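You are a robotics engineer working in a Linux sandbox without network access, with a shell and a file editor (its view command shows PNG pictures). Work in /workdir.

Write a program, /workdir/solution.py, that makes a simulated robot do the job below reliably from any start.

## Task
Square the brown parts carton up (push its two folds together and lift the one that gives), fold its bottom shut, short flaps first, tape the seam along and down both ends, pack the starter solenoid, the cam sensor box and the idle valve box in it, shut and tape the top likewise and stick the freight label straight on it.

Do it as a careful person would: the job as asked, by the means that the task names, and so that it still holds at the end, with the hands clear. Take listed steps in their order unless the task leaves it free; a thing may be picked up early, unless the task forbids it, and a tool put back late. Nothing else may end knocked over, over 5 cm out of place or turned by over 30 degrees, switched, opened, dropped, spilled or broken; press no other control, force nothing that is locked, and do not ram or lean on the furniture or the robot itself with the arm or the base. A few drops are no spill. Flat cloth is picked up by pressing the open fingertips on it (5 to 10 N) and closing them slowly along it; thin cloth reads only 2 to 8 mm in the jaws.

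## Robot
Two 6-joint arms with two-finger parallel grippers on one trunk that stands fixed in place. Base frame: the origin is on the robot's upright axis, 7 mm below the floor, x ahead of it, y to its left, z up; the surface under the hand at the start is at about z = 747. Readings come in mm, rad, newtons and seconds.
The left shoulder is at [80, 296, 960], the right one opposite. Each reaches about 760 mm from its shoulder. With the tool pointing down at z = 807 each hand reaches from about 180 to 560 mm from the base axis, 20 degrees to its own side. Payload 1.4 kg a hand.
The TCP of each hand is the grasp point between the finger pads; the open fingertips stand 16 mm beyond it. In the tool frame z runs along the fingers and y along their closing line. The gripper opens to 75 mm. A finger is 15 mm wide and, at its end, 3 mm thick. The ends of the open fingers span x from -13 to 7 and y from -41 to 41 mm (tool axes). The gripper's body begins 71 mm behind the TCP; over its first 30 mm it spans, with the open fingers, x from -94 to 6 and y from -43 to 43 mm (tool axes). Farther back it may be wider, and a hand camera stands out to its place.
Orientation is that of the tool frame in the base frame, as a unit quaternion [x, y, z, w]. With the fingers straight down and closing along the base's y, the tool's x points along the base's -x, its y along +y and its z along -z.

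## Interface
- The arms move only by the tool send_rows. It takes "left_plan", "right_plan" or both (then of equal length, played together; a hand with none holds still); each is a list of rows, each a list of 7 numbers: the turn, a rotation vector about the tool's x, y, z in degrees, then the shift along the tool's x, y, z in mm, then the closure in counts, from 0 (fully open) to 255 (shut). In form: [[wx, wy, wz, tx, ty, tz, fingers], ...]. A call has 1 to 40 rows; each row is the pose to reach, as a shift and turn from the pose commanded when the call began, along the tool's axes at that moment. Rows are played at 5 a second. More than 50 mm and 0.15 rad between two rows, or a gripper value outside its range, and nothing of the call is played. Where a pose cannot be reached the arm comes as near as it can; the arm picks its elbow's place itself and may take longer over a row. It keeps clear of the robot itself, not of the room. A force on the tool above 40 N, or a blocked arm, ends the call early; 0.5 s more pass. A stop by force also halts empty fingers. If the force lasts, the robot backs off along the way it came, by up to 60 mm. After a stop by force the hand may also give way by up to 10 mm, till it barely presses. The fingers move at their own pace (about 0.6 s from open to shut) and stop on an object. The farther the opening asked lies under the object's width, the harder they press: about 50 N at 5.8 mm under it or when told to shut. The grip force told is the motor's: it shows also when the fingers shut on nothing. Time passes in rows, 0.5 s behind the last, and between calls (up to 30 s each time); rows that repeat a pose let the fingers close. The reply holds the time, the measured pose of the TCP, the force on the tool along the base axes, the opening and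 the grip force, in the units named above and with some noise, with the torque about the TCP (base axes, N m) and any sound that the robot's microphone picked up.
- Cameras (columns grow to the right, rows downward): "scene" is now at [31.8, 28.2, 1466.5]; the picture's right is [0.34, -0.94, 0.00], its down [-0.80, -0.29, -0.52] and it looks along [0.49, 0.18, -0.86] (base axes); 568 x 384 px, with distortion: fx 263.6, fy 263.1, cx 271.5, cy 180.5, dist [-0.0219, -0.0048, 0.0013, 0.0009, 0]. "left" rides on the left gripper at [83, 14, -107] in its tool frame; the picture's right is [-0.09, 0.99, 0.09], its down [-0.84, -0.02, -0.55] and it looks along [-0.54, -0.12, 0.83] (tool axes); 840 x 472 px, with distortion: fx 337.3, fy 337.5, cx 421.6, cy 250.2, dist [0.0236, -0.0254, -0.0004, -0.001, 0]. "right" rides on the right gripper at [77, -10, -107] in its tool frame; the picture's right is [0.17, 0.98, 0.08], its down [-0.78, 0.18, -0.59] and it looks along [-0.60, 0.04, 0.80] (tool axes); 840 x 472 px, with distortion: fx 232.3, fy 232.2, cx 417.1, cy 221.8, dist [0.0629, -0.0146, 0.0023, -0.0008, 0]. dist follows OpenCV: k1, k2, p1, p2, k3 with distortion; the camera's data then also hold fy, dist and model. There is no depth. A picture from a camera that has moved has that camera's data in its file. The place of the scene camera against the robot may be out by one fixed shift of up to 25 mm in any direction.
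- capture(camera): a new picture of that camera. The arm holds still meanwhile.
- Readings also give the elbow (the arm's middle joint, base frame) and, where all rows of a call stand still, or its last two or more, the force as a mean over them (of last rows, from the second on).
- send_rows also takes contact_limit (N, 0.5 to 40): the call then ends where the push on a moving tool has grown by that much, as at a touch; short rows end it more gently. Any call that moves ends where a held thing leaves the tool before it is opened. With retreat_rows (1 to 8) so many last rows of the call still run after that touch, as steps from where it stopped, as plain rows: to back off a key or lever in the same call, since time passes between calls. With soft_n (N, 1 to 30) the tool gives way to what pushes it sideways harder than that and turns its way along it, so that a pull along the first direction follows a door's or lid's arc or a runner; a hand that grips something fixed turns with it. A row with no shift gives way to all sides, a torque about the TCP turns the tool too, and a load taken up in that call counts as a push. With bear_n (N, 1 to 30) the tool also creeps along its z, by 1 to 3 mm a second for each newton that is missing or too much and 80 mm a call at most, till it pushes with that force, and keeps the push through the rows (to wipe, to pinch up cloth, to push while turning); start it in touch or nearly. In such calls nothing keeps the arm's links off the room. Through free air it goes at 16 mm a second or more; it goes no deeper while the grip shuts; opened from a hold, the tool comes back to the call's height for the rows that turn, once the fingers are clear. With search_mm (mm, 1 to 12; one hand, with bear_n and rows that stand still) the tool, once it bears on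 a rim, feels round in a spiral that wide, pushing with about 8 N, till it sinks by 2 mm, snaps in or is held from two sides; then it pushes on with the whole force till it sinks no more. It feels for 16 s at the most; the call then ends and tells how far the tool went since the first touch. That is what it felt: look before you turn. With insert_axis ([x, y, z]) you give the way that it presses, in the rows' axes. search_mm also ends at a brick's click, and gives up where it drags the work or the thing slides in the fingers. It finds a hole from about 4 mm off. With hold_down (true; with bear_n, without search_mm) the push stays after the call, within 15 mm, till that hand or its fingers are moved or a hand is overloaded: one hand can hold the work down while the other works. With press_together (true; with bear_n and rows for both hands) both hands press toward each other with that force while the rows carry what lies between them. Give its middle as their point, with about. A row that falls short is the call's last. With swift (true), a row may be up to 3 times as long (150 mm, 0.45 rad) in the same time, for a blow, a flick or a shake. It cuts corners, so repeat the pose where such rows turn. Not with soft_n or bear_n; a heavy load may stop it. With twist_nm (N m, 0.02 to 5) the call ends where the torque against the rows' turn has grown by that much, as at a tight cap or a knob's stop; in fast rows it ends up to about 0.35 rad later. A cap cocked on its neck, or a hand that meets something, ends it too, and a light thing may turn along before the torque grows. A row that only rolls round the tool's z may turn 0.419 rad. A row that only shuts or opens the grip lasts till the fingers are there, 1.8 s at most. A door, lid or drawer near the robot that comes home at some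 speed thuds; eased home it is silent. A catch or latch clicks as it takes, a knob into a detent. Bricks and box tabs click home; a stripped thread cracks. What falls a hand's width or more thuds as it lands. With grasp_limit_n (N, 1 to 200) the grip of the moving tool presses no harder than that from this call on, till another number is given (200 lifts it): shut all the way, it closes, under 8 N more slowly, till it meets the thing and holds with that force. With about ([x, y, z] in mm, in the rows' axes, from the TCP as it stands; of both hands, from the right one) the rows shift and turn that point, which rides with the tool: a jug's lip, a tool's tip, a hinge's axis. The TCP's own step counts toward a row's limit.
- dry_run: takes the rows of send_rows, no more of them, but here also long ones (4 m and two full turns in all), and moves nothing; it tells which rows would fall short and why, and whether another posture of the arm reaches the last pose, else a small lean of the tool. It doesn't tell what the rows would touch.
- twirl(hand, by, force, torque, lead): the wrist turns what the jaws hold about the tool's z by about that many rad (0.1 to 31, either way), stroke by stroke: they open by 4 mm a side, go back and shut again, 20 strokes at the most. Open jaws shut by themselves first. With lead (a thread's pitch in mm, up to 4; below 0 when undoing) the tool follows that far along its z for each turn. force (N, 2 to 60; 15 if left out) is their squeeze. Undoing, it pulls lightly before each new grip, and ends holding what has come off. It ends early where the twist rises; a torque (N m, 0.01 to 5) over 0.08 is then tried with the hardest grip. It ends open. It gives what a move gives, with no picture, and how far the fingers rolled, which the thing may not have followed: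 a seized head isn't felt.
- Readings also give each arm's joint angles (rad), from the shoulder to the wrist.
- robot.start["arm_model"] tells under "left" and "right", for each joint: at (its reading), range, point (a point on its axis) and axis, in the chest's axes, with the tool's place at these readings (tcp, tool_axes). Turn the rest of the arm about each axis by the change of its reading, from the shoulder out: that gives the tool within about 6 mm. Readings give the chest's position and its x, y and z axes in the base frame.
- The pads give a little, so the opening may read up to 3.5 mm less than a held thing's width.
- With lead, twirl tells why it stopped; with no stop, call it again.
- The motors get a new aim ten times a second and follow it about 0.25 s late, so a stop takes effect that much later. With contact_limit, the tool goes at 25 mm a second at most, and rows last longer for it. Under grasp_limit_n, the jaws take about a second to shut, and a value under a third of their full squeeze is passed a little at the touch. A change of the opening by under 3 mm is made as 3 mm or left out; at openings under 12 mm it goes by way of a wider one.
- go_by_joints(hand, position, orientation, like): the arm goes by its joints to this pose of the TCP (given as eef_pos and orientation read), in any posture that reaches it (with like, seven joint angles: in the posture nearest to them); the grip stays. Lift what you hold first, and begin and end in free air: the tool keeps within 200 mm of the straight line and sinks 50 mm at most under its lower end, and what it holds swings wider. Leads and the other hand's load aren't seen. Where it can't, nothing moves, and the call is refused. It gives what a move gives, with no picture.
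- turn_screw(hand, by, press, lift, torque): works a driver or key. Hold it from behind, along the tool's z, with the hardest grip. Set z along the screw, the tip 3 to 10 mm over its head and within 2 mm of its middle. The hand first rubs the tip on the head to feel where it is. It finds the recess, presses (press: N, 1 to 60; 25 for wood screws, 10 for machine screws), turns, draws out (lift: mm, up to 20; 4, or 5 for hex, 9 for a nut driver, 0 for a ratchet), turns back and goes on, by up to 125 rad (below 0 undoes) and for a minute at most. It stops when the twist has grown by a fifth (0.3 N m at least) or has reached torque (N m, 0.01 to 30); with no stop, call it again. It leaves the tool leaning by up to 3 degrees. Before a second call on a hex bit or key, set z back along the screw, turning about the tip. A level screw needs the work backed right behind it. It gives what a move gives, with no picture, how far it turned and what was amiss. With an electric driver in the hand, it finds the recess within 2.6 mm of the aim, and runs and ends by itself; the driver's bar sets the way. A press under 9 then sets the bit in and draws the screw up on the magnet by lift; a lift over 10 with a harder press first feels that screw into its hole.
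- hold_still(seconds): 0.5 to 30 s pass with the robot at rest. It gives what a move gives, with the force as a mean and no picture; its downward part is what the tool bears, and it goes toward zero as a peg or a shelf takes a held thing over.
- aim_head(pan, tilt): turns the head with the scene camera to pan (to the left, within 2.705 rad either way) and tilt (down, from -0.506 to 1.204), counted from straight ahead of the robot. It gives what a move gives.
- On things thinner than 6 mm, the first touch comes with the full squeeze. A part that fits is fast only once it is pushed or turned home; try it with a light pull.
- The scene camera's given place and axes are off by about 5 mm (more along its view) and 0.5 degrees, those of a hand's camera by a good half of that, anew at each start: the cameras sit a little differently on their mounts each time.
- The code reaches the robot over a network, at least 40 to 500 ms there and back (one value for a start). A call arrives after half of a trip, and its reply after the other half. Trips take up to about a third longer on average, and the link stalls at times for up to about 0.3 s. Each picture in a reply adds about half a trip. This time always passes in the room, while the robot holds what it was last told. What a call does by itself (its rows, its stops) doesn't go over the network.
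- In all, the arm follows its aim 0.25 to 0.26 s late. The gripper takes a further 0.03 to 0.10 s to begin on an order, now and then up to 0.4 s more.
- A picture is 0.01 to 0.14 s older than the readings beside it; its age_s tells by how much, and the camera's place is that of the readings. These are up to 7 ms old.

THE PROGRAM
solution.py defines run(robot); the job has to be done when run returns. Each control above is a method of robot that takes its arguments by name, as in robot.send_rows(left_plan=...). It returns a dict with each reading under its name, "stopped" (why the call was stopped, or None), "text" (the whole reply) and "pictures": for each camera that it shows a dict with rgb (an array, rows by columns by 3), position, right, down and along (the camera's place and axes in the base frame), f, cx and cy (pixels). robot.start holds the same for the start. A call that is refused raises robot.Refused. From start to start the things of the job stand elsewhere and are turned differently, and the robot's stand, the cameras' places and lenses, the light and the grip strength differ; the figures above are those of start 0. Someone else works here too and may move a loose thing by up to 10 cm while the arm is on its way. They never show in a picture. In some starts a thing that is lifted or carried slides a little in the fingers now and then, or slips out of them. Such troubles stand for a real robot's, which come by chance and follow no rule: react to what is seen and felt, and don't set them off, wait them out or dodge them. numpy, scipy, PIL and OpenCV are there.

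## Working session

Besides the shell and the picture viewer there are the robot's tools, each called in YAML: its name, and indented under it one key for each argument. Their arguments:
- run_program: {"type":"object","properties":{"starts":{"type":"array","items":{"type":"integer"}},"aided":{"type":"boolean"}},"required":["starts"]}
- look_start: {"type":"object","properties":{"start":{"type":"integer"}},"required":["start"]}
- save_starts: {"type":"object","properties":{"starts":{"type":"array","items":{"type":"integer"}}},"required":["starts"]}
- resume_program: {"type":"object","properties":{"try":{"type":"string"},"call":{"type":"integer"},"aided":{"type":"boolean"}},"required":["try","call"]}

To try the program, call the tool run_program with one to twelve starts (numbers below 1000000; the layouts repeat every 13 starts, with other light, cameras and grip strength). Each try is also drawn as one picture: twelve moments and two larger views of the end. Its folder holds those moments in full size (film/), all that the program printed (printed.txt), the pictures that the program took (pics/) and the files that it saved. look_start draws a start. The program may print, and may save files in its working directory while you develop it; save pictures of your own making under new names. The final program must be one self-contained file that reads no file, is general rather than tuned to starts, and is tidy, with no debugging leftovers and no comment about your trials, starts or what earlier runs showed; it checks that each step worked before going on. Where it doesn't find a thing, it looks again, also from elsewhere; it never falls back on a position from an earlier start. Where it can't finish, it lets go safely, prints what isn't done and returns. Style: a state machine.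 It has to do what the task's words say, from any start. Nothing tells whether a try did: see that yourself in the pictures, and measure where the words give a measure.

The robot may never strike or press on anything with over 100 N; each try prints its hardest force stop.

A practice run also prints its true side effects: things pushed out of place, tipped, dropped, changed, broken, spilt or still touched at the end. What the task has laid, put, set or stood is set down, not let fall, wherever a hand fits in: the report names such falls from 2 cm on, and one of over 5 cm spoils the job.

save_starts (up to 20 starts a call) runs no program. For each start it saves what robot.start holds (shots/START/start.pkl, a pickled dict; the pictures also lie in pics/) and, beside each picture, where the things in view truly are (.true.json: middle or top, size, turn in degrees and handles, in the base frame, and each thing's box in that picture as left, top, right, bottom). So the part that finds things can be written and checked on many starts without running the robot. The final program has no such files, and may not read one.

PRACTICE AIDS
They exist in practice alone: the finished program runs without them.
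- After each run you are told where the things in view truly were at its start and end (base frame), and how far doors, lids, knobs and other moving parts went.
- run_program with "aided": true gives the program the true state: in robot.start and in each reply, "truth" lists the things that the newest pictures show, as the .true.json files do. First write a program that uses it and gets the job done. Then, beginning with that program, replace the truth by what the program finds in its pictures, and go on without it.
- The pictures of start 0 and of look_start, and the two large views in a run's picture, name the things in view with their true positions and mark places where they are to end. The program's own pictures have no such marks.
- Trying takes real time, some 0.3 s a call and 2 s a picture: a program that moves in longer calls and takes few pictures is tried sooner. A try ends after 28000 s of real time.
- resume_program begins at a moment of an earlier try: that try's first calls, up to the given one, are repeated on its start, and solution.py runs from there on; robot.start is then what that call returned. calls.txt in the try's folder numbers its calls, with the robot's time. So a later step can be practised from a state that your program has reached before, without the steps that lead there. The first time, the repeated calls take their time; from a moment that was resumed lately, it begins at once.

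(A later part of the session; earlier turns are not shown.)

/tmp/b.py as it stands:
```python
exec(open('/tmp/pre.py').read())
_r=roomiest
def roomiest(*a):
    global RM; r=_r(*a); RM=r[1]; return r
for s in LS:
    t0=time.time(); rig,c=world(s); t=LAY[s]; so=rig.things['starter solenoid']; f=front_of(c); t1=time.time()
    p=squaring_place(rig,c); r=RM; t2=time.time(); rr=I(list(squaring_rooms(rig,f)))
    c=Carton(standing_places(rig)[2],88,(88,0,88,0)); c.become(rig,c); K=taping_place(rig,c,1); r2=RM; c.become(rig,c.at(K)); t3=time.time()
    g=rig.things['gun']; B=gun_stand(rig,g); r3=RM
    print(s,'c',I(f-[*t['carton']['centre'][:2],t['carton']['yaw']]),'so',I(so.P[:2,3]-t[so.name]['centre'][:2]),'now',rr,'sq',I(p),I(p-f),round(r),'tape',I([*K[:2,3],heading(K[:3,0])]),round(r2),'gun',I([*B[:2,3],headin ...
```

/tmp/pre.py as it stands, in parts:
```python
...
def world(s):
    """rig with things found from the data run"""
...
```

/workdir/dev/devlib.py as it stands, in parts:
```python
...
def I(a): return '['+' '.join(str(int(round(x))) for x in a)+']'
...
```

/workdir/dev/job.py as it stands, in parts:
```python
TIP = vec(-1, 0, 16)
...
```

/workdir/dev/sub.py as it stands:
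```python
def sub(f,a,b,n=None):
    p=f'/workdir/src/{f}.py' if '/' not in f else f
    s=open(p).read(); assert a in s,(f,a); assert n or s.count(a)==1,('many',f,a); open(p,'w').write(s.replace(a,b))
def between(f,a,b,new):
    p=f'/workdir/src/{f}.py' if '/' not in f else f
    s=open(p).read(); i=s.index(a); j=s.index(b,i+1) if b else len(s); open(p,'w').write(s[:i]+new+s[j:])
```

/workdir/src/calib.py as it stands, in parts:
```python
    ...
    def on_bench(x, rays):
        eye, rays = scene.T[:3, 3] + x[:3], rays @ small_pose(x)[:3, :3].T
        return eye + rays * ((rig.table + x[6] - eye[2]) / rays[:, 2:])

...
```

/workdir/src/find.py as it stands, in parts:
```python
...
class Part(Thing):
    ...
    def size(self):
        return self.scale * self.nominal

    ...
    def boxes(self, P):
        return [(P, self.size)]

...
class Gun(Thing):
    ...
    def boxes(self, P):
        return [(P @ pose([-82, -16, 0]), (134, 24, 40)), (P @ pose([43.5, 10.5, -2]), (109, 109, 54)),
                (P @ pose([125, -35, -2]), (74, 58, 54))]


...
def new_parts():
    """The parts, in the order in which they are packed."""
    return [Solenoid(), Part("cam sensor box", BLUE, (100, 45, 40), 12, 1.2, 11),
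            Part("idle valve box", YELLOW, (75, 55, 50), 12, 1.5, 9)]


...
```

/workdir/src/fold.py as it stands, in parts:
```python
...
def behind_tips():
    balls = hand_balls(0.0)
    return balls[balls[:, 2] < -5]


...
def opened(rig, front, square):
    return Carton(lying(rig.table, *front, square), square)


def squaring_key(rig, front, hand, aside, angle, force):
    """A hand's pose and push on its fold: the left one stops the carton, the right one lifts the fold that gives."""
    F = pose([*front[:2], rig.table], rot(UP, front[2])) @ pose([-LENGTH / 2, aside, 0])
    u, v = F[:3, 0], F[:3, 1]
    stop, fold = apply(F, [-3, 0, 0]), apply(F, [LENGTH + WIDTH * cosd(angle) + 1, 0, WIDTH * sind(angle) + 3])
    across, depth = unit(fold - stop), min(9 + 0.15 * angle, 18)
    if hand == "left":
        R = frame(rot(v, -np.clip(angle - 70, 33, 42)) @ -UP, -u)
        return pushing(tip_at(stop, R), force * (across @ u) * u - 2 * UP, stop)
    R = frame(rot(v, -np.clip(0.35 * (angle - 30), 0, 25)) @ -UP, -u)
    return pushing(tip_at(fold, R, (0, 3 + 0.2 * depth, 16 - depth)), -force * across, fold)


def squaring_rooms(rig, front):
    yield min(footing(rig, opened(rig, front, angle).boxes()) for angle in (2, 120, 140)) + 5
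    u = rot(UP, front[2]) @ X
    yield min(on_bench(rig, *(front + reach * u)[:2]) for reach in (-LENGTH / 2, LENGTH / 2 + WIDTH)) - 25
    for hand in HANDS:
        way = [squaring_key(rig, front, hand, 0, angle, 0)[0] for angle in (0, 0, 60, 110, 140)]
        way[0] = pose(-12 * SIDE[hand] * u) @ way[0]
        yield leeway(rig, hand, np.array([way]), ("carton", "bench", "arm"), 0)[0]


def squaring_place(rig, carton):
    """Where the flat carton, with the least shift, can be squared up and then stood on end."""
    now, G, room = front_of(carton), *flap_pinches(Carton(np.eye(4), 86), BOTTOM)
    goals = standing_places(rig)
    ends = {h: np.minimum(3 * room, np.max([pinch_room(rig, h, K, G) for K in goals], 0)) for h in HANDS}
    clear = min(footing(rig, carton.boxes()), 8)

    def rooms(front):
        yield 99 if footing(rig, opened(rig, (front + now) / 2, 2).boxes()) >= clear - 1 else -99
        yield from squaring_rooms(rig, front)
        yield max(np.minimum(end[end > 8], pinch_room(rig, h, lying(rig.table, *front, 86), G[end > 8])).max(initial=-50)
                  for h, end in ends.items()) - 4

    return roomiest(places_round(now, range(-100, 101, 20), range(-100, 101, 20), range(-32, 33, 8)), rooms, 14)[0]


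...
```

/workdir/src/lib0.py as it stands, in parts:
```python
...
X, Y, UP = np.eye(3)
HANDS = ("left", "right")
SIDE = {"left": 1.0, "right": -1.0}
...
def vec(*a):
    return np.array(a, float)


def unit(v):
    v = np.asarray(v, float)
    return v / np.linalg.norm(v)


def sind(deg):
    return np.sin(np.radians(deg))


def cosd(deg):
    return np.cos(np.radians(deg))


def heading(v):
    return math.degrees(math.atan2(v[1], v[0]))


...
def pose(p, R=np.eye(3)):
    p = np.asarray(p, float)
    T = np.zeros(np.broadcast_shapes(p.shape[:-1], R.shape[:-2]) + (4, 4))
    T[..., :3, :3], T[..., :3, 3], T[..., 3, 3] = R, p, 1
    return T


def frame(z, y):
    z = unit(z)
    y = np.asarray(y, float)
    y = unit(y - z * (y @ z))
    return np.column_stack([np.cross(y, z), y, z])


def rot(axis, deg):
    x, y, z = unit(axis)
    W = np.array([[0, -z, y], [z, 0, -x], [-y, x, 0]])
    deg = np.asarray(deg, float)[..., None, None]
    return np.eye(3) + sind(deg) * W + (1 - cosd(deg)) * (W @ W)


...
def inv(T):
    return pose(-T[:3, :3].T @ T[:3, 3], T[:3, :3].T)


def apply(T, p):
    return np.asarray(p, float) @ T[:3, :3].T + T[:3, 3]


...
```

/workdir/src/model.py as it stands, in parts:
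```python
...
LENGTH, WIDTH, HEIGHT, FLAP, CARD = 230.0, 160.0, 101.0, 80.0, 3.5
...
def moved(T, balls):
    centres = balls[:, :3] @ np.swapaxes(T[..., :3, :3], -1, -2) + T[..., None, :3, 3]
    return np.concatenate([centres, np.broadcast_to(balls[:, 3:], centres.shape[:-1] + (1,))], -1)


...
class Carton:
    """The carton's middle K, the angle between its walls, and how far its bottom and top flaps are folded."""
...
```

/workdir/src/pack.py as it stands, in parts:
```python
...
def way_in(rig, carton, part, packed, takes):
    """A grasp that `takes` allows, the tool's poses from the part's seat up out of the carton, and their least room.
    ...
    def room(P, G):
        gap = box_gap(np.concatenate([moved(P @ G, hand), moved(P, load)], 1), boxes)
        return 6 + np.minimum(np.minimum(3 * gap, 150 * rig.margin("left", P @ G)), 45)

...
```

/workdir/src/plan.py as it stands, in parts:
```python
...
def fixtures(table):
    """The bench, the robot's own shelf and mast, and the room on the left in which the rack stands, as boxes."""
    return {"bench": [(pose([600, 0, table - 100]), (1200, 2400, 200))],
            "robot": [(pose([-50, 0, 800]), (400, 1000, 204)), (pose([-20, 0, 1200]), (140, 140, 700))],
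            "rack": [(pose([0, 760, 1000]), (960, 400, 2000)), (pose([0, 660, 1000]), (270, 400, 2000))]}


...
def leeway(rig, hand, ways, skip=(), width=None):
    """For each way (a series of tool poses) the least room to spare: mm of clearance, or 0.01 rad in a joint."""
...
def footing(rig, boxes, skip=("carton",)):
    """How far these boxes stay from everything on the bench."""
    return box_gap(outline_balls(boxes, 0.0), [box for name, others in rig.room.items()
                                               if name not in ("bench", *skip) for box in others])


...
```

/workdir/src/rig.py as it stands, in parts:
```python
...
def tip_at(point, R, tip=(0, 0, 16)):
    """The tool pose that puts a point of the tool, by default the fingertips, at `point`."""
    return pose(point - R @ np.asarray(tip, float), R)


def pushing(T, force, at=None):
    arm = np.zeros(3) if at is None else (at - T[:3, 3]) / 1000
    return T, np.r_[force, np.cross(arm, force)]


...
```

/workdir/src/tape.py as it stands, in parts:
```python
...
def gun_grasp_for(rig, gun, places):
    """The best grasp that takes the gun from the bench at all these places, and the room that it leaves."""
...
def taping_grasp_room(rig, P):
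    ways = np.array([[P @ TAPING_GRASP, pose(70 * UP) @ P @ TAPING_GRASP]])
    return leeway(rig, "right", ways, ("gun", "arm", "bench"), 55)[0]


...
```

```bash
cd /workdir; python3 - <<'E'
exec(open('dev/sub.py').read())
between('fold','def squaring_key','def squaring_place','''def fold_push(rig, front, hand, angle, force):
    """The axes of a hand's fingertips, and their push: the left stops one fold, the right lifts the one that gives."""
    F = pose([*front[:2], rig.table], rot(UP, front[2])) @ pose(-LENGTH / 2 * X)
    u, v = F[:3, 0], F[:3, 1]
    stop, fold = apply(F, [-3, 0, 0]), apply(F, [LENGTH + WIDTH * cosd(angle) + 1, 0, WIDTH * sind(angle) + 3])
    across, depth = unit(fold - stop), min(9 + 0.15 * angle, 18)
    if hand == "left":
        return pose(stop, frame(rot(v, -np.clip(angle - 70, 33, 42)) @ -UP, -u)), force * (across @ u) * u - 2 * UP, stop
    R = frame(rot(v, -np.clip(0.35 * (angle - 30), 0, 25)) @ -UP, -u)
    return tip_at(fold, R, (0, 3 + 0.2 * depth, -depth)), -force * across, fold


def squaring_hold(rig, front, hand):
    """The tool's pose in its fingertips' axes, leaning along the fold as the arm needs it, and the room that leaves."""
    choices = [(aside, lean, roll) for aside in (0, -20, 20) for lean in range(-42, 43, 7) for roll in (0, 180)]
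    tools = np.array([tip_at(aside * X, rot(Y, lean) @ rot(UP, roll), TIP) for aside, lean, roll in choices])
    frames = np.array([fold_push(rig, front, hand, angle, 0)[0] for angle in (0, 0, 0, 60, 100, 140)])
    frames[:2, :3, 3] += np.outer([70, 0], UP) - 11 * SIDE[hand] * rot(UP, front[2]) @ X
    ways = frames[None] @ tools[:, None]
    above = (moved(ways[:, 2], behind_tips()) @ vec(0, 0, 1, -1)).min(1) - frames[2, 2, 3]
    spare = np.minimum(leeway(rig, hand, ways, ("carton", "bench", "arm"), 0), np.minimum(4 * above, 22))
    best = np.argmax(spare - [0.15 * abs(aside) + 0.12 * abs(lean) for aside, lean, _ in choices])
    return tools[best], spare[best]


def squaring_rooms(rig, front):
    yield min(footing(rig, opened(rig, front, angle).boxes()) for angle in (2, 120, 140)) + 5
    u = rot(UP, front[2]) @ X
    yield min(on_bench(rig, *(front + reach * u)[:2]) for reach in (-LENGTH / 2, LENGTH / 2 + WIDTH)) - 15
    for hand in HANDS:
        yield squaring_hold(rig, front, hand)[1]


''')
sub('fold','''    u = rot(UP, front[2]) @ X

    def keys(hand, stages):
        return [squaring_key(rig, front, hand, 0, angle, force) for angle, force in stages]
''','''    u, holds = rot(UP, front[2]) @ X, {h: squaring_hold(rig, front, h)[0] for h in HANDS}

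    def keys(hand, stages):
        return [pushing(T @ holds[hand], *push) for T, *push in (fold_push(rig, front, hand, *stage) for stage in stages)]
''')
E
sed -i "s/'c',I(f-.*'now'/'now'/; s/,'tape',I.*round(r2),'gun'/,[I([*squaring_hold(rig,p,h)[0][0,2:]*[57,1]]) for h in HANDS],I(list(squaring_rooms(rig,p))),'gun'/" /tmp/b.py; python3 /tmp/b.py
```

```text
0 now [5 123 0 20] sq [426 -5 -106] [-40 0 0] 11 ['[-38 31]', '[-38 11]'] [12 83 11 20] gun [430 -510 48] 22 -65 [1 6 0 0]
1 now [-2 93 12 22] sq [437 -138 -104] [-80 40 16] 18 ['[-38 31]', '[-20 7]'] [26 84 22 22] gun [430 -510 48] 22 5 [1 3 1 0]
2 now [1 13 22 6] sq [397 -109 -109] [40 0 0] 13 ['[-38 31]', '[-14 5]'] [13 51 13 17] gun [340 -570 56] 0 -37 [1 6 1 2]
3 now [-25 220 -5 22] sq [413 -72 -108] [-60 -60 -24] 17 ['[-33 -10]', '[-20 7]'] [26 69 20 20] gun [430 -510 48] 22 46 [1 4 1 0]
4 now [16 83 14 22] sq [454 -172 -106] [0 -40 -32] 17 ['[-14 5]', '[-33 10]'] [30 61 17 22] gun [430 -510 48] 22 -91 [1 8 1 0]
5 now [21 166 -1 22] sq [495 -135 -110] [0 -20 -16] 18 ['[-27 -12]', '[-33 10]'] [28 92 18 22] gun [430 -510 48] 22 -88 [1 1 1 0]
6 now [28 73 -1 22] sq [471 -127 -120] [-20 -20 -8] 17 ['[-38 -9]', '[-27 8]'] [32 18 17 22] gun [430 -510 48] 22 -69 [1 1 0 0]
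7 now [1 135 -2 22] sq [463 -119 -104] [-40 20 8] 7 ['[-7 3]', '[-20 7]'] [7 132 8 22] gun [430 -510 48] 22 40 [1 5 1 0]
9 now [0 159 1 22] sq [412 -181 -111] [20 -40 -16] 14 ['[-7 3]', '[-14 5]'] [14 103 18 22] gun [430 -510 48] 22 -25 [1 1 1 0]
10 now [22 47 22 5] sq [432 -13 -108] [40 -20 0] 19 ['[0 1]', '[-38 11]'] [24 83 22 20] gun [430 -510 48] 22 -48 [1 1 1 0]
11 now [28 68 22 22] sq [427 -126 -107] [20 0 -16] 20 ['[-7 3]', '[-14 5]'] [29 31 20 22] gun [430 -510 48] 22 33 [1 2 1 0]
12 now [-3 137 -5 22] sq [458 -131 -116] [40 -40 -24] 9 ['[-20 -13]', '[-33 10]'] [9 65 16 15] gun [430 -510 48] 22 -93 [1 8 1 0]
```

```bash
cd /workdir; cat > /tmp/c.py <<'E'
exec(open('/tmp/pre.py').read())
rig,c=world(2); g=rig.things['gun']; rig.room['carton']=[]; g.lay(rig,pose([228,-475,g.P[2,3]],rot(UP,2)))
G,r=gun_grasp_for(rig,g,[g.P]); print('at A',r,G[:3,3],G[:3,2],G[:3,0])
for y in (-570,-510,-450,-390):
    print(y,[ (x,w,I([taping_grasp_room(rig,P),on_bench(rig,x,y),footing(rig,g.boxes(P),('gun',)),gun_grasp_for(rig,g,[g.P,P])[1]])) for x in (280,340,400) for w in (30,48) for P in [pose([x,y,g.P[2,3]],rot(UP,w))]])
rig,c=world(11); rig.room=fixtures(rig.table)
for a in rig.arms.values(): a.error=0*a.error
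def up(x,y,yaw): return pose([x,y,rig.table+52.5],rot(UP,yaw)@rot(X,180))
for x,y,yaw in [(355,-112,0),(390,-112,0),(390,-150,0),(420,-112,0),(390,-60,0),(390,-112,-20),(420,-100,-40),(450,-100,-40),(490,-100,-40),(420,-40,-40)]:
    c=Carton(up(x,y,yaw),90,(90,)*4); packed=[]; o=[]; t0=time.time()
    for p in new_parts():
        p.scale=1.04; G,way,room=way_in(rig,c,p,packed,lambda G:np.full(len(G),99.)); T=way[0]@inv(G); p.P=pose([*T[:2,3],rig.table+7+p.size[2]/2],rot(UP,heading(T[:3,0]))); packed.append(p); o.append((round(room),round(np.degrees(np.arcsin(G[0,2])))))
    print(x,y,yaw,o,round(time.time()-t0,1))
E
python3 /tmp/c.py
```

```text
at A -2.0698711295991323 [-45. -16.   0.] [-0.3  0.  -1. ] [ 1.   0.  -0.3]
-570 [(280, 30, '[63 89 3 -2]'), (280, 48, '[63 89 45 -2]'), (340, 30, '[49 94 -16 -2]'), (340, 48, '[54 94 -1 -2]'), (400, 30, '[14 58 -15 -2]'), (400, 48, '[1 58 -19 -2]')]
-510 [(280, 30, '[38 74 38 -2]'), (280, 48, '[67 74 74 -2]'), (340, 30, '[40 132 -6 -2]'), (340, 48, '[68 132 32 -2]'), (400, 30, '[26 105 -20 -2]'), (400, 48, '[22 105 -11 -2]')]
-450 [(280, 30, '[1 59 28 -2]'), (280, 48, '[28 59 67 -2]'), (340, 30, '[27 117 25 -2]'), (340, 48, '[58 117 67 -2]'), (400, 30, '[14 152 -19 -2]'), (400, 48, '[46 152 18 -2]')]
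-390 [(280, 30, '[1 44 3 -2]'), (280, 48, '[20 44 33 -2]'), (340, 30, '[10 102 60 -4]'), (340, 48, '[43 102 93 -2]'), (400, 30, '[-2 160 11 -3]'), (400, 48, '[32 160 54 -2]')]Traceback (most recent call last):
  File "/tmp/c.py", line 12, in <module>
    p.scale=1.04; G,way,room=way_in(rig,c,p,packed,lambda G:np.full(len(G),99.)); T=way[0]@inv(G); p.P=pose([*T[:2,3],rig.table+7+p.size[2]/2],rot(UP,heading(T[:3,0]))); packed.append(p); o.append((round(room),round(np.degrees(np.arcsin(G[0,2])))))
                             ~~~~~~^^^^^^^^^^^^^^^^^^^^^^^^^^^^^^^^^^^^^^^^^^^^^
  File "/workdir/src/pack.py", line 14, in way_in
    boxes = carton_boxes(carton.K, (None,) * 4, carton.top) + [box for other in packed for box in other.boxes()]
                                                                                                  ~~~~~~~~~~~^^
TypeError: Part.boxes() missing 1 required positional argument: 'P'
```

```bash
cd /workdir && ls && wc -l src/*.py dev/*.py | tail -80
```

```text
b
crop
dev
last
pics
runs
shots
show2
solution.py
src
start0
    43 src/pack.py
   121 src/plan.py
   195 src/rig.py
   142 src/see.py
   282 src/tape.py
    54 src/turn.py
    53 src/vis0.py
     7 dev/build.py
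    97 dev/calib.py
    87 dev/clamp.py
    73 dev/devlib.py
    61 dev/dv.py
    33 dev/e1.py
    37 dev/e10.py
    18 dev/e11a.py
    14 dev/e12.py
    27 dev/e13.py
    24 dev/e14.py
    23 dev/e14b.py
    24 dev/e15.py
     5 dev/e16.py
    10 dev/e17.py
    17 dev/e18.py
    15 dev/e19.py
    45 dev/e2.py
     9 dev/e20.py
    13 dev/e21.py
    12 dev/e22.py
    18 dev/e23.py
    22 dev/e24.py
     3 dev/e25.py
    15 dev/e26.py
    20 dev/e27.py
    32 dev/e28.py
     5 dev/e29.py
    42 dev/e3.py
    19 dev/e30.py
    28 dev/e31.py
    11 dev/e32.py
     4 dev/e33.py
     4 dev/e34.py
    19 dev/e35.py
    17 dev/e36.py
    13 dev/e37.py
     9 dev/e38.py
     6 dev/e39.py
    20 dev/e4.py
    17 dev/e40.py
    12 dev/e41.py
    16 dev/e42.py
    12 dev/e43.py
    25 dev/e44.py
    18 dev/e45.py
    15 dev/e46.py
    25 dev/e5.py
     5 dev/e6.py
     7 dev/e7.py
    32 dev/e8.py
    22 dev/e9.py
    11 dev/faces.py
    25 dev/fake.py
    37 dev/fitcal.py
    20 dev/fitkin.py
   205 dev/gun.py
   221 dev/job.py
    50 dev/label.py
   141 dev/lib0.py
    92 dev/model.py
    17 dev/mont.py
    25 dev/off.py
    74 dev/pack.py
    86 dev/plan.py
    18 dev/pre.py
   199 dev/rig.py
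   135 dev/see.py
     6 dev/sub.py
   101 dev/top.py
    15 dev/tp.py
    53 dev/vis0.py
  4487 total
```

```bash
cd /workdir && cat src/lib0.py src/vis0.py
```

```text
import math
import numpy as np
import cv2
from scipy.spatial import cKDTree
from scipy.spatial.transform import Rotation as Rot

X, Y, UP = np.eye(3)
HANDS = ("left", "right")
SIDE = {"left": 1.0, "right": -1.0}
JOINT_LO = np.array([-2.58309, -1.53589, 0.03491, -1.53589, 0.03491, -2.05949])
JOINT_HI = np.array([3.01942, 2.05949, 3.05433, 1.53589, 3.10669, 2.05949])
SHOULDER_Z, UPPER, FORE, FORE_BEND = 960.0, 264.0, math.hypot(245, 60), math.atan2(60, 245)
WRIST, TOOL_Z, TOOL_X = 74.0, 166.3, 44.0


def vec(*a):
    return np.array(a, float)


def unit(v):
    v = np.asarray(v, float)
    return v / np.linalg.norm(v)


def sind(deg):
    return np.sin(np.radians(deg))


def cosd(deg):
    return np.cos(np.radians(deg))


def heading(v):
    return math.degrees(math.atan2(v[1], v[0]))


def wrap(deg, period=360.0):
    return (deg + period / 2) % period - period / 2


def pose(p, R=np.eye(3)):
    p = np.asarray(p, float)
    T = np.zeros(np.broadcast_shapes(p.shape[:-1], R.shape[:-2]) + (4, 4))
    T[..., :3, :3], T[..., :3, 3], T[..., 3, 3] = R, p, 1
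    return T


def frame(z, y):
    z = unit(z)
    y = np.asarray(y, float)
    y = unit(y - z * (y @ z))
    return np.column_stack([np.cross(y, z), y, z])


def rot(axis, deg):
    x, y, z = unit(axis)
    W = np.array([[0, -z, y], [z, 0, -x], [-y, x, 0]])
    deg = np.asarray(deg, float)[..., None, None]
    return np.eye(3) + sind(deg) * W + (1 - cosd(deg)) * (W @ W)


def turn(axis, deg):
    return pose(np.zeros(3), rot(axis, deg))


def inv(T):
    return pose(-T[:3, :3].T @ T[:3, 3], T[:3, :3].T)


def apply(T, p):
    return np.asarray(p, float) @ T[:3, :3].T + T[:3, 3]


def rotvec(R):
    return Rot.from_matrix(R).as_rotvec()


def blend(A, B, s):
    part = Rot.from_rotvec(s * rotvec(A[:3, :3].T @ B[:3, :3])).as_matrix()
    return pose(A[:3, 3] + s * (B[:3, 3] - A[:3, 3]), A[:3, :3] @ part)


def links(hand, q):
    """Shoulder, elbow, the two wrist points, the wrist's axis and the tool's pose, for one posture or many."""
    s, q = SIDE[hand], np.moveaxis(np.degrees(q), -1, 0)
    R = rot(UP, -s * q[0])
    shoulder = vec(60, 300 * s, SHOULDER_Z) + R @ vec(20, 0, 0)
    elbow = shoulder + R @ rot(Y, q[1]) @ vec(0, 0, UPPER)
    pitch = elbow + R @ rot(Y, q[1] + q[2] - 90) @ vec(245, 0, 60)
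    R = R @ rot(Y, q[1] + q[2] + q[3] - 180)
    wrist, axis = pitch + R @ vec(0, 0, -WRIST), R @ X
    R = R @ rot(X, s * (q[4] - 90)) @ rot(UP, s * q[5]) * vec(-1, 1, -1)
    return shoulder, elbow, pitch, wrist, axis, pose(wrist + R @ vec(TOOL_X, 0, TOOL_Z), R)


def fk(hand, q):
    return links(hand, q)[-1]


def ik(hand, T, offsets=0.0):
    """Joint readings for one tool pose or many, and how far (rad) they stay inside their ranges."""
    s, R = SIDE[hand], T[..., :3, :3]
    w = T[..., :3, 3] - R @ vec(TOOL_X, 0, TOOL_Z) - vec(60, 300 * s, SHOULDER_Z)
    azimuth = np.arctan2(w[..., 1], w[..., 0])
    R = rot(UP, -np.degrees(azimuth)) @ R
    pitch = np.arctan2(-R[..., 0, 2], -R[..., 2, 2])
    side = np.arcsin(np.clip(R[..., 1, 2], -1, 1))
    R = rot(X, -np.degrees(side)) @ rot(Y, -np.degrees(pitch)) @ R
    roll = np.arctan2(-R[..., 0, 1], R[..., 1, 1])
    r = np.hypot(w[..., 0], w[..., 1]) - 20 + WRIST * np.sin(pitch)
    h = w[..., 2] + WRIST * np.cos(pitch)
    d = np.hypot(r, h)
    bend = np.arccos(np.clip((d * d - UPPER ** 2 - FORE ** 2) / (2 * UPPER * FORE), -1, 1))
    q2 = np.arctan2(r, h) - np.arctan2(FORE * np.sin(bend), UPPER + FORE * np.cos(bend))
    q3 = bend + FORE_BEND
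    q = np.stack([-s * azimuth, q2, q3, pitch + np.pi - q2 - q3, np.pi / 2 + s * side, s * roll], -1) - offsets
    return q, np.minimum(np.minimum(q - JOINT_LO, JOINT_HI - q).min(-1), (UPPER + FORE - 4 - d) / 100)


def pose_of(reading, hand):
    return pose(reading[hand + "_eef_pos"], Rot.from_quat(reading[hand + "_orientation"]).as_matrix())


def joint_axes(hand, q):
    """A point on each joint's axis, the axes, and the tool's pose."""
    s = SIDE[hand]
    shoulder, elbow, pitch, wrist, swing, T = links(hand, q)
    across = vec(math.sin(s * q[0]), math.cos(q[0]), 0)
    points = np.array([vec(60, 300 * s, SHOULDER_Z), shoulder, elbow, pitch, wrist, wrist])
    return points, np.array([-s * UP, across, across, across, s * swing, -s * T[:3, 2]]), T


def torques(hand, q, force, at=None, moment=(0, 0, 0)):
    """Joint torques (N m) that put a force (N) on the point `at`, the TCP if none is given."""
    points, axes, T = joint_axes(hand, q)
    arm = (T[:3, 3] if at is None else at) - points
    return np.sum(axes * (np.cross(arm / 1000, force) + moment), 1)


def small_pose(x):
    """A pose from a shift (mm) and a rotation vector (degrees)."""
    return pose(x[:3], cv2.Rodrigues(np.radians(x[3:6]))[0])
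class View:
    """A picture with its lens and its place."""

    def __init__(self, pic):
        self.rgb = np.ascontiguousarray(pic["rgb"])
        self.K = np.array([[pic["f"], 0, pic["cx"]], [0, pic.get("fy", pic["f"]), pic["cy"]], [0, 0, 1.0]])
        self.dist = np.array(pic.get("dist", np.zeros(5)), float)
        u, _, vt = np.linalg.svd(np.column_stack([pic["right"], pic["down"], pic["along"]]))
        self.T = pose(pic["position"], u @ vt)
        self.h, self.w = self.rgb.shape[:2]
        r = np.linspace(0, 2.6, 131)
        slope = 1 + 3 * self.dist[0] * r ** 2 + 5 * self.dist[1] * r ** 4 + 7 * self.dist[4] * r ** 6
        self.reach = r[np.minimum.accumulate(slope) > 0.35][-1]

    def project(self, points, T=None):
        c = apply(inv(self.T if T is None else T), points)
        z = np.maximum(c[..., 2], 1e-3)
        x, y = c[..., 0] / z, c[..., 1] / z
        k1, k2, p1, p2, k3 = self.dist
        r2 = np.minimum(x * x + y * y, self.reach ** 2)
        g = 1 + r2 * (k1 + r2 * (k2 + r2 * k3))
        u = x * g + 2 * p1 * x * y + p2 * (r2 + 2 * x * x)
        v = y * g + p1 * (r2 + 2 * y * y) + 2 * p2 * x * y
        out = np.stack([self.K[0, 0] * u + self.K[0, 2], self.K[1, 1] * v + self.K[1, 2]], -1)
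        return np.where((x * x + y * y > self.reach ** 2)[..., None], -1e4, out)

    def rays(self, pixels):
        px = np.asarray(pixels, float)
        xy = cv2.undistortPoints(px.reshape(-1, 1, 2), self.K, self.dist).reshape(px.shape)
        return np.concatenate([xy, np.ones(px.shape[:-1] + (1,))], -1) @ self.T[:3, :3].T

    def on_level(self, pixels, z):
        d = self.rays(pixels)
        return self.T[:3, 3] + d * ((z - self.T[2, 3]) / d[..., 2:])

    def sample(self, points, image=None):
        px = self.project(points).astype(np.float32)
        return cv2.remap(self.rgb if image is None else image, px[..., 0], px[..., 1], cv2.INTER_LINEAR)


def refine(residuals, x, spread, rounds=6, prior=None, soft=1.0):
    """Robust Gauss-Newton; `spread` is how far each unknown is expected to lie from `prior`."""
    x, spread = np.array(x, float), np.asarray(spread, float)
    prior = np.zeros(len(x)) if prior is None else np.array(prior, float)
    for _ in range(rounds):
        r = residuals(x)
        J = np.column_stack([(residuals(x + 1e-3 * e) - r) / 1e-3 for e in np.diag(spread)])
        w = 1 / (1 + (r / max(soft, 1.5 * np.median(np.abs(r)))) ** 2)
        step = np.linalg.solve(J.T @ (J * w[:, None]) + np.eye(len(x)), J.T @ (w * r) + (x - prior) / spread)
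        x -= step * spread
        if np.abs(step).max() < 2e-3:
            break
    return x
```

```bash
cd /workdir && cat src/rig.py src/model.py
```

```text
class Failed(Exception):
    """A step of the job cannot be finished."""


OPEN, SHUT = 0, 255
STIFFNESS = vec(80, 80, 80, 10, 10, 10)
PARK = {"left": vec(-0.45, 0.2, 1.5, 1.35, 1.57, 0.0), "right": vec(-1.15, 0.2, 1.5, 1.35, 1.57, -0.6)}


def closure(width):
    return 255 * (1 - min(max(width, 0.0), 75.0) / 75.0)


def apart(A, B):
    """How far two poses lie apart in mm, a turn counting as its arc at a third of a metre."""
    return max(np.linalg.norm(A[:3, 3] - B[:3, 3]), 330 * np.linalg.norm(rotvec(A[:3, :3].T @ B[:3, :3])))


def tip_at(point, R, tip=(0, 0, 16)):
    """The tool pose that puts a point of the tool, by default the fingertips, at `point`."""
    return pose(point - R @ np.asarray(tip, float), R)


def pushing(T, force, at=None):
    arm = np.zeros(3) if at is None else (at - T[:3, 3]) / 1000
    return T, np.r_[force, np.cross(arm, force)]


class Arm:
    """One arm: its calibration (joint offsets, base and camera mount) and its last command."""

    def __init__(self, hand, start):
        self.hand = hand
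        self.error = np.zeros(18)
        self.command = pose_of(start, hand)
        self.mount = inv(self.command) @ View(start["pictures"][hand]).T
        self.grip = OPEN
        self.load = np.zeros(6)
        self.lead = np.zeros(6)
        self.take()

    def take(self, balls=np.zeros((0, 4)), weight=0.0, middle=np.zeros(3)):
        """Notes what the hand holds: balls round it, its weight and its centre of mass, in the tool's axes."""
        self.held, self.weight, self.middle = balls, weight, middle

    def lead_for(self, q, load=np.zeros(6)):
        """How far the soft joints' command has to lead for the hand to bear what it holds and to exert `load`."""
        torque = (torques(self.hand, q, load[:3], moment=load[3:])
                  + torques(self.hand, q, self.weight * UP, apply(fk(self.hand, q), self.middle)))
        return np.clip(q + torque / STIFFNESS, JOINT_LO, JOINT_HI) - q

    def base(self, error):
        foot = pose([60, 300 * SIDE[self.hand], SHOULDER_Z - 40])
        return foot @ small_pose(error[6:12]) @ inv(foot)

    def tool(self, q, error=None):
        error = self.error if error is None else error
        return self.base(error) @ fk(self.hand, q + np.radians(error[:6]))

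    def camera(self, q, error=None):
        error = self.error if error is None else error
        return self.tool(q, error) @ self.mount @ small_pose(error[12:])

    def joints(self, T):
        return ik(self.hand, inv(self.base(self.error)) @ T, np.radians(self.error[:6]))

    def aim(self):
        return self.tool(ik(self.hand, self.command)[0] - self.lead)


class Rig:
    """Moves both arms in calibrated coordinates, takes calibrated pictures and keeps what is known of the room."""

    def __init__(self, robot):
        self.robot = robot
        self.reading = robot.start
        self.arms = {h: Arm(h, robot.start) for h in HANDS}
        self.scene_error = np.zeros(6)
        self.table = 742.0
        self.outline = self.card = self.card_seen = None
        self.room, self.things, self.heard = {}, {}, []

    def joints(self, hand):
        return ik(hand, pose_of(self.reading, hand))[0]

    def tool(self, hand):
        return self.arms[hand].tool(self.joints(hand))

    def aim(self, hand):
        return self.arms[hand].aim()

    def opening(self, hand):
        return self.reading[hand + "_opening"]

    def margin(self, hand, T):
        return self.arms[hand].joints(T)[1]

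    def raw_view(self, camera):
        return View(self.robot.capture(camera=camera)["pictures"][camera])

    def scene_pose(self, T, error):
        return pose(T[:3, 3] + error[:3], small_pose(error)[:3, :3] @ T[:3, :3])

    def look(self, camera="scene"):
        view = self.raw_view(camera)
        if camera == "scene":
            view.T = self.scene_pose(view.T, self.scene_error)
        else:
            arm = self.arms[camera]
            view.T = arm.camera(ik(camera, view.T @ inv(arm.mount))[0])
        return view

    def in_short_rows(self, paths):
        rows = [{h: ik(h, self.arms[h].command)[0] for h in paths}]
        for goal in zip(*paths.values()):
            last, goal = rows[-1], dict(zip(paths, goal))
            length = max(apart(fk(h, last[h]), fk(h, goal[h])) for h in paths)
            count = 1 if length < 47 else math.ceil(length / 35)
            rows += [{h: last[h] + (goal[h] - last[h]) * k / count for h in paths} for k in range(1, count + 1)]
        return {h: [row[h] for row in rows[1:]] for h in paths}

    def play(self, paths, grips=None, **options):
        """Plays lists of joint readings, one a row."""
        for hand, grip in (grips or {}).items():
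            self.arms[hand].grip = grip
        paths, self.heard = self.in_short_rows(paths), []
        count = len(next(iter(paths.values())))
        size = math.ceil(count / math.ceil(count / 40))
        for first in range(0, count, size):
            plans = {}
            for hand, path in paths.items():
                arm = self.arms[hand]
                steps = [inv(arm.command) @ fk(hand, q) for q in path[first:first + size]]
                plans[hand + "_plan"] = [
                    [*np.degrees(rotvec(D[:3, :3])).tolist(), *D[:3, 3].tolist(), float(arm.grip)] for D in steps]
            self.reading = self.robot.send_rows(**plans, **options)
            self.heard += [sound for line in self.reading["text"].splitlines() if line.startswith("heard:")
                           for sound in line[6:].replace(",", " ").split()]
            stopped = self.reading["stopped"] or "out of reach" in self.reading["text"] and "out of reach"
            for hand, path in paths.items():
                arm = self.arms[hand]
                arm.command = fk(hand, path[first:first + size][-1])
                if stopped:
                    arm.command = pose_of(self.reading, hand)
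                    arm.load, arm.lead = np.zeros(6), arm.lead_for(self.joints(hand))
            if stopped:
                raise Failed(f"a move ended early: {stopped}")

    def move(self, speed=150.0, rest=1, grips=None, options=None, **ways):
        """Straight lines through each hand's tool poses, in step. A pose may come with the push to exert there."""
        ways = {h: [k if isinstance(k, tuple) else (k, np.zeros(6)) for k in (w if isinstance(w, list) else [w])]
                for h, w in ways.items()}
        last = {h: (self.aim(h), self.arms[h].load) for h in ways}
        paths, leads = {h: [] for h in ways}, {}
        for k in range(max(map(len, ways.values()))):
            goal = {h: w[min(k, len(w) - 1)] for h, w in ways.items()}
            length = max(apart(last[h][0], goal[h][0]) + 6 * np.linalg.norm((goal[h][1] - last[h][1])[:3])
                         + 30 * np.linalg.norm((goal[h][1] - last[h][1])[3:]) for h in ways)
            count = max(1, math.ceil(length / (speed / 5)))
            for h in ways:
                for s in np.arange(1, count + 1) / count:
                    T, load = blend(last[h][0], goal[h][0], s), (1 - s) * last[h][1] + s * goal[h][1]
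                    q, margin = self.arms[h].joints(T)
                    if margin < -0.03:
                        raise Failed(f"a pose is out of the {h} hand's reach")
                    leads[h] = self.arms[h].lead_for(q, load)
                    paths[h].append(q + leads[h])
            last = goal
        for h in ways:
            self.arms[h].load, self.arms[h].lead = last[h][1], leads[h]
        self.play({h: p + p[-1:] * rest for h, p in paths.items()}, grips, **(options or {}))

    def swing(self, rest=1, grips=None, step=44.0, **goals):
        """Joint-space moves through the joint readings or tool poses given for each hand."""
        paths = {}
        for hand, way in goals.items():
            arm = self.arms[hand]
            last, paths[hand] = ik(hand, arm.command)[0], []
            for goal in [way] if isinstance(way, np.ndarray) else way:
                if goal.ndim == 2:
                    goal, margin = arm.joints(goal)
                    if margin < -0.03:
                        raise Failed(f"a pose is out of the {hand} hand's reach")
                arm.load, arm.lead = np.zeros(6), arm.lead_for(goal)
                goal = goal + arm.lead
                probe = [fk(hand, q) for q in np.linspace(last, goal, 13)]
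                rate = max(apart(a, b) for a, b in zip(probe, probe[1:]))
                paths[hand] += list(np.linspace(last, goal, max(1, math.ceil(12 * rate / step)) + 1)[1:])
                last = goal
        count = max(map(len, paths.values())) + rest
        self.play({h: p + p[-1:] * (count - len(p)) for h, p in paths.items()}, grips)

    def grip(self, rows=4, options=None, **grips):
        paths = {h: [ik(h, self.arms[h].command)[0]] * rows for h in grips}
        self.play(paths, grips, **(options or {}))
FINGER_BALLS = np.array([[-1, 1, 12, 4], [2, 2, 2, 5], [-10, 2, 2, 5], [-20, 3, -8, 5], [0, 4, -14, 7], [-16, 5, -20, 7],
                         [-32, 5, -22, 6], [-2, 8, -35, 9], [-25, 8, -37, 10], [-48, 8, -39, 9], [-5, 12, -54, 12],
                         [-35, 12, -55, 12], [-62, 12, -56, 12], [-88, 12, -59, 10]], float)
BODY_BALLS = np.array([[x, y, -76, 17] for x in (-10, -44, -78) for y in (-35, 0, 35)]
                      + [[-44, 0, z, 30] for z in (-105, -140, -175)]
                      + [[x, 0, -126, 9] for x in (0, 20, 40, 60)] + [[86, 0, -122, 24]], float)
LENGTH, WIDTH, HEIGHT, FLAP, CARD = 230.0, 160.0, 101.0, 80.0, 3.5


def hand_balls(width):
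    """Balls (x, y, z, radius in the tool's axes) that fill out a hand opened to `width`."""
    finger = FINGER_BALLS + [0, width / 2, 0, 0]
    return np.vstack([finger, finger * [1, -1, 1, 1], BODY_BALLS])


def moved(T, balls):
    centres = balls[:, :3] @ np.swapaxes(T[..., :3, :3], -1, -2) + T[..., None, :3, 3]
    return np.concatenate([centres, np.broadcast_to(balls[:, 3:], centres.shape[:-1] + (1,))], -1)


def arm_balls(arm, q, tool_balls):
    """Balls round an arm and its hand, in the base frame, for one posture or many."""
    shoulder, elbow, pitch, wrist, axis, T = links(arm.hand, q + np.radians(arm.error[:6]))
    centres = [elbow + s * (pitch - elbow) for s in np.linspace(0, 1, 6)]
    centres += [(shoulder + elbow) / 2, wrist + 62 * axis]
    base = arm.base(arm.error)
    centres = apply(base, np.stack(centres, -2))
    radii = np.broadcast_to(vec(60, 65, 58, 50, 42, 42, 48, 40)[:, None], centres.shape[:-1] + (1,))
    return np.concatenate([np.concatenate([centres, radii], -1), moved(base @ T, tool_balls)], -2)


def box_gap(balls, boxes):
    """The least distance between each set of balls and a list of boxes (pose, size)."""
    gap = np.full(balls.shape[:-2], 1e3)
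    for T, size in boxes:
        d = np.abs(apply(inv(T), balls[..., :3])) - np.asarray(size) / 2
        d = np.sqrt((np.maximum(d, 0) ** 2).sum(-1)) + np.minimum(d.max(-1), 0)
        gap = np.minimum(gap, (d - balls[..., 3]).min(-1))
    return gap


def ball_gap(balls, others):
    a, b = balls[..., :3], others[..., :3]
    squares = (a * a).sum(-1)[..., None] + (b * b).sum(-1)[..., None, :] - 2 * a @ np.swapaxes(b, -1, -2)
    return (np.sqrt(np.maximum(squares, 0)) - balls[..., 3:] - others[..., None, :, 3]).min((-1, -2))


def wall(K, side, square=90.0):
    """A wall's middle, x pointing out of it. Sides 0 to 3: right end, back, left end, front."""
    across = WIDTH / 2 * vec(cosd(square), sind(square), 0)
    place = (LENGTH / 2 * X, across + 2 * Y, -LENGTH / 2 * X, -across - 2 * Y)[side]
    return K @ pose(place, rot(UP, 90 * side + (0 if side % 2 else square - 90)))


def hinge(K, side, end=1, square=90.0):
    """A flap's hinge: x points out of the wall, z along the unfolded flap."""
    return wall(K, side, square) @ turn(X, 90 - 90 * end) @ pose([0, 0, HEIGHT / 2 - (0 if side % 2 else CARD)])


def carton_boxes(K, upper=(0, 0, 0, 0), lower=(0, 0, 0, 0), square=90.0):
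    """The walls and flaps of the carton about its middle K (x along the seam), the flaps folded by those angles."""
    boxes = [(wall(K, side, square), (CARD, (WIDTH, LENGTH)[side % 2], HEIGHT)) for side in range(4)]
    return boxes + [(hinge(K, side, end, square) @ turn(Y, -angles[side]) @ pose([0, 0, FLAP / 2]),
                     (CARD, (WIDTH, LENGTH)[side % 2] - 6, FLAP))
                    for end, angles in ((1, upper), (-1, lower)) for side in range(4) if angles[side] is not None]


def lying(table, x, y, yaw, square):
    """The middle of a carton that lies on its front wall, whose middle is at x, y, the bottom toward the robot."""
    return (pose([x, y, table + CARD / 2], rot(UP, yaw) @ rot(X, 90))
            @ pose([WIDTH / 2 * cosd(square), WIDTH / 2 * sind(square) + 2, 0]))


class Carton:
    """The carton's middle K, the angle between its walls, and how far its bottom and top flaps are folded."""

    def __init__(self, K, square=90.0, bottom=(0, 0, 0, 0), top=(0, 0, 0, 0)):
        self.K, self.square, self.bottom, self.top = K, square, np.array(bottom, float), np.array(top, float)

    def boxes(self, K=None):
        return carton_boxes(self.K if K is None else K, self.bottom, self.top, self.square)

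    def shifted(self, x, y, yaw):
        return pose(self.K[:3, 3] + [x, y, 0], rot(UP, yaw) @ self.K[:3, :3])

    def placed(self, x, y, yaw):
        """Its pose at x, y, turned the short way till its seam runs along yaw."""
        return self.shifted(x - self.K[0, 3], y - self.K[1, 3], wrap(yaw - heading(self.K[:3, 0]), 180))

    def at(self, K):
        return Carton(K, self.square, self.bottom, self.top)

    def become(self, rig, other):
        vars(self).update(vars(other))
        rig.room["carton"] = self.boxes()

    def flaps(self, end):
        return self.bottom if end > 0 else self.top

    def folded(self, end, side, angle):
        other = self.at(self.K)
        other.flaps(end)[side] = angle
        return other


def outline_balls(boxes, radius=4.0):
    points = np.concatenate(box_edges(boxes))[::4, 0]
    return np.column_stack([points, np.full(len(points), radius)])
```

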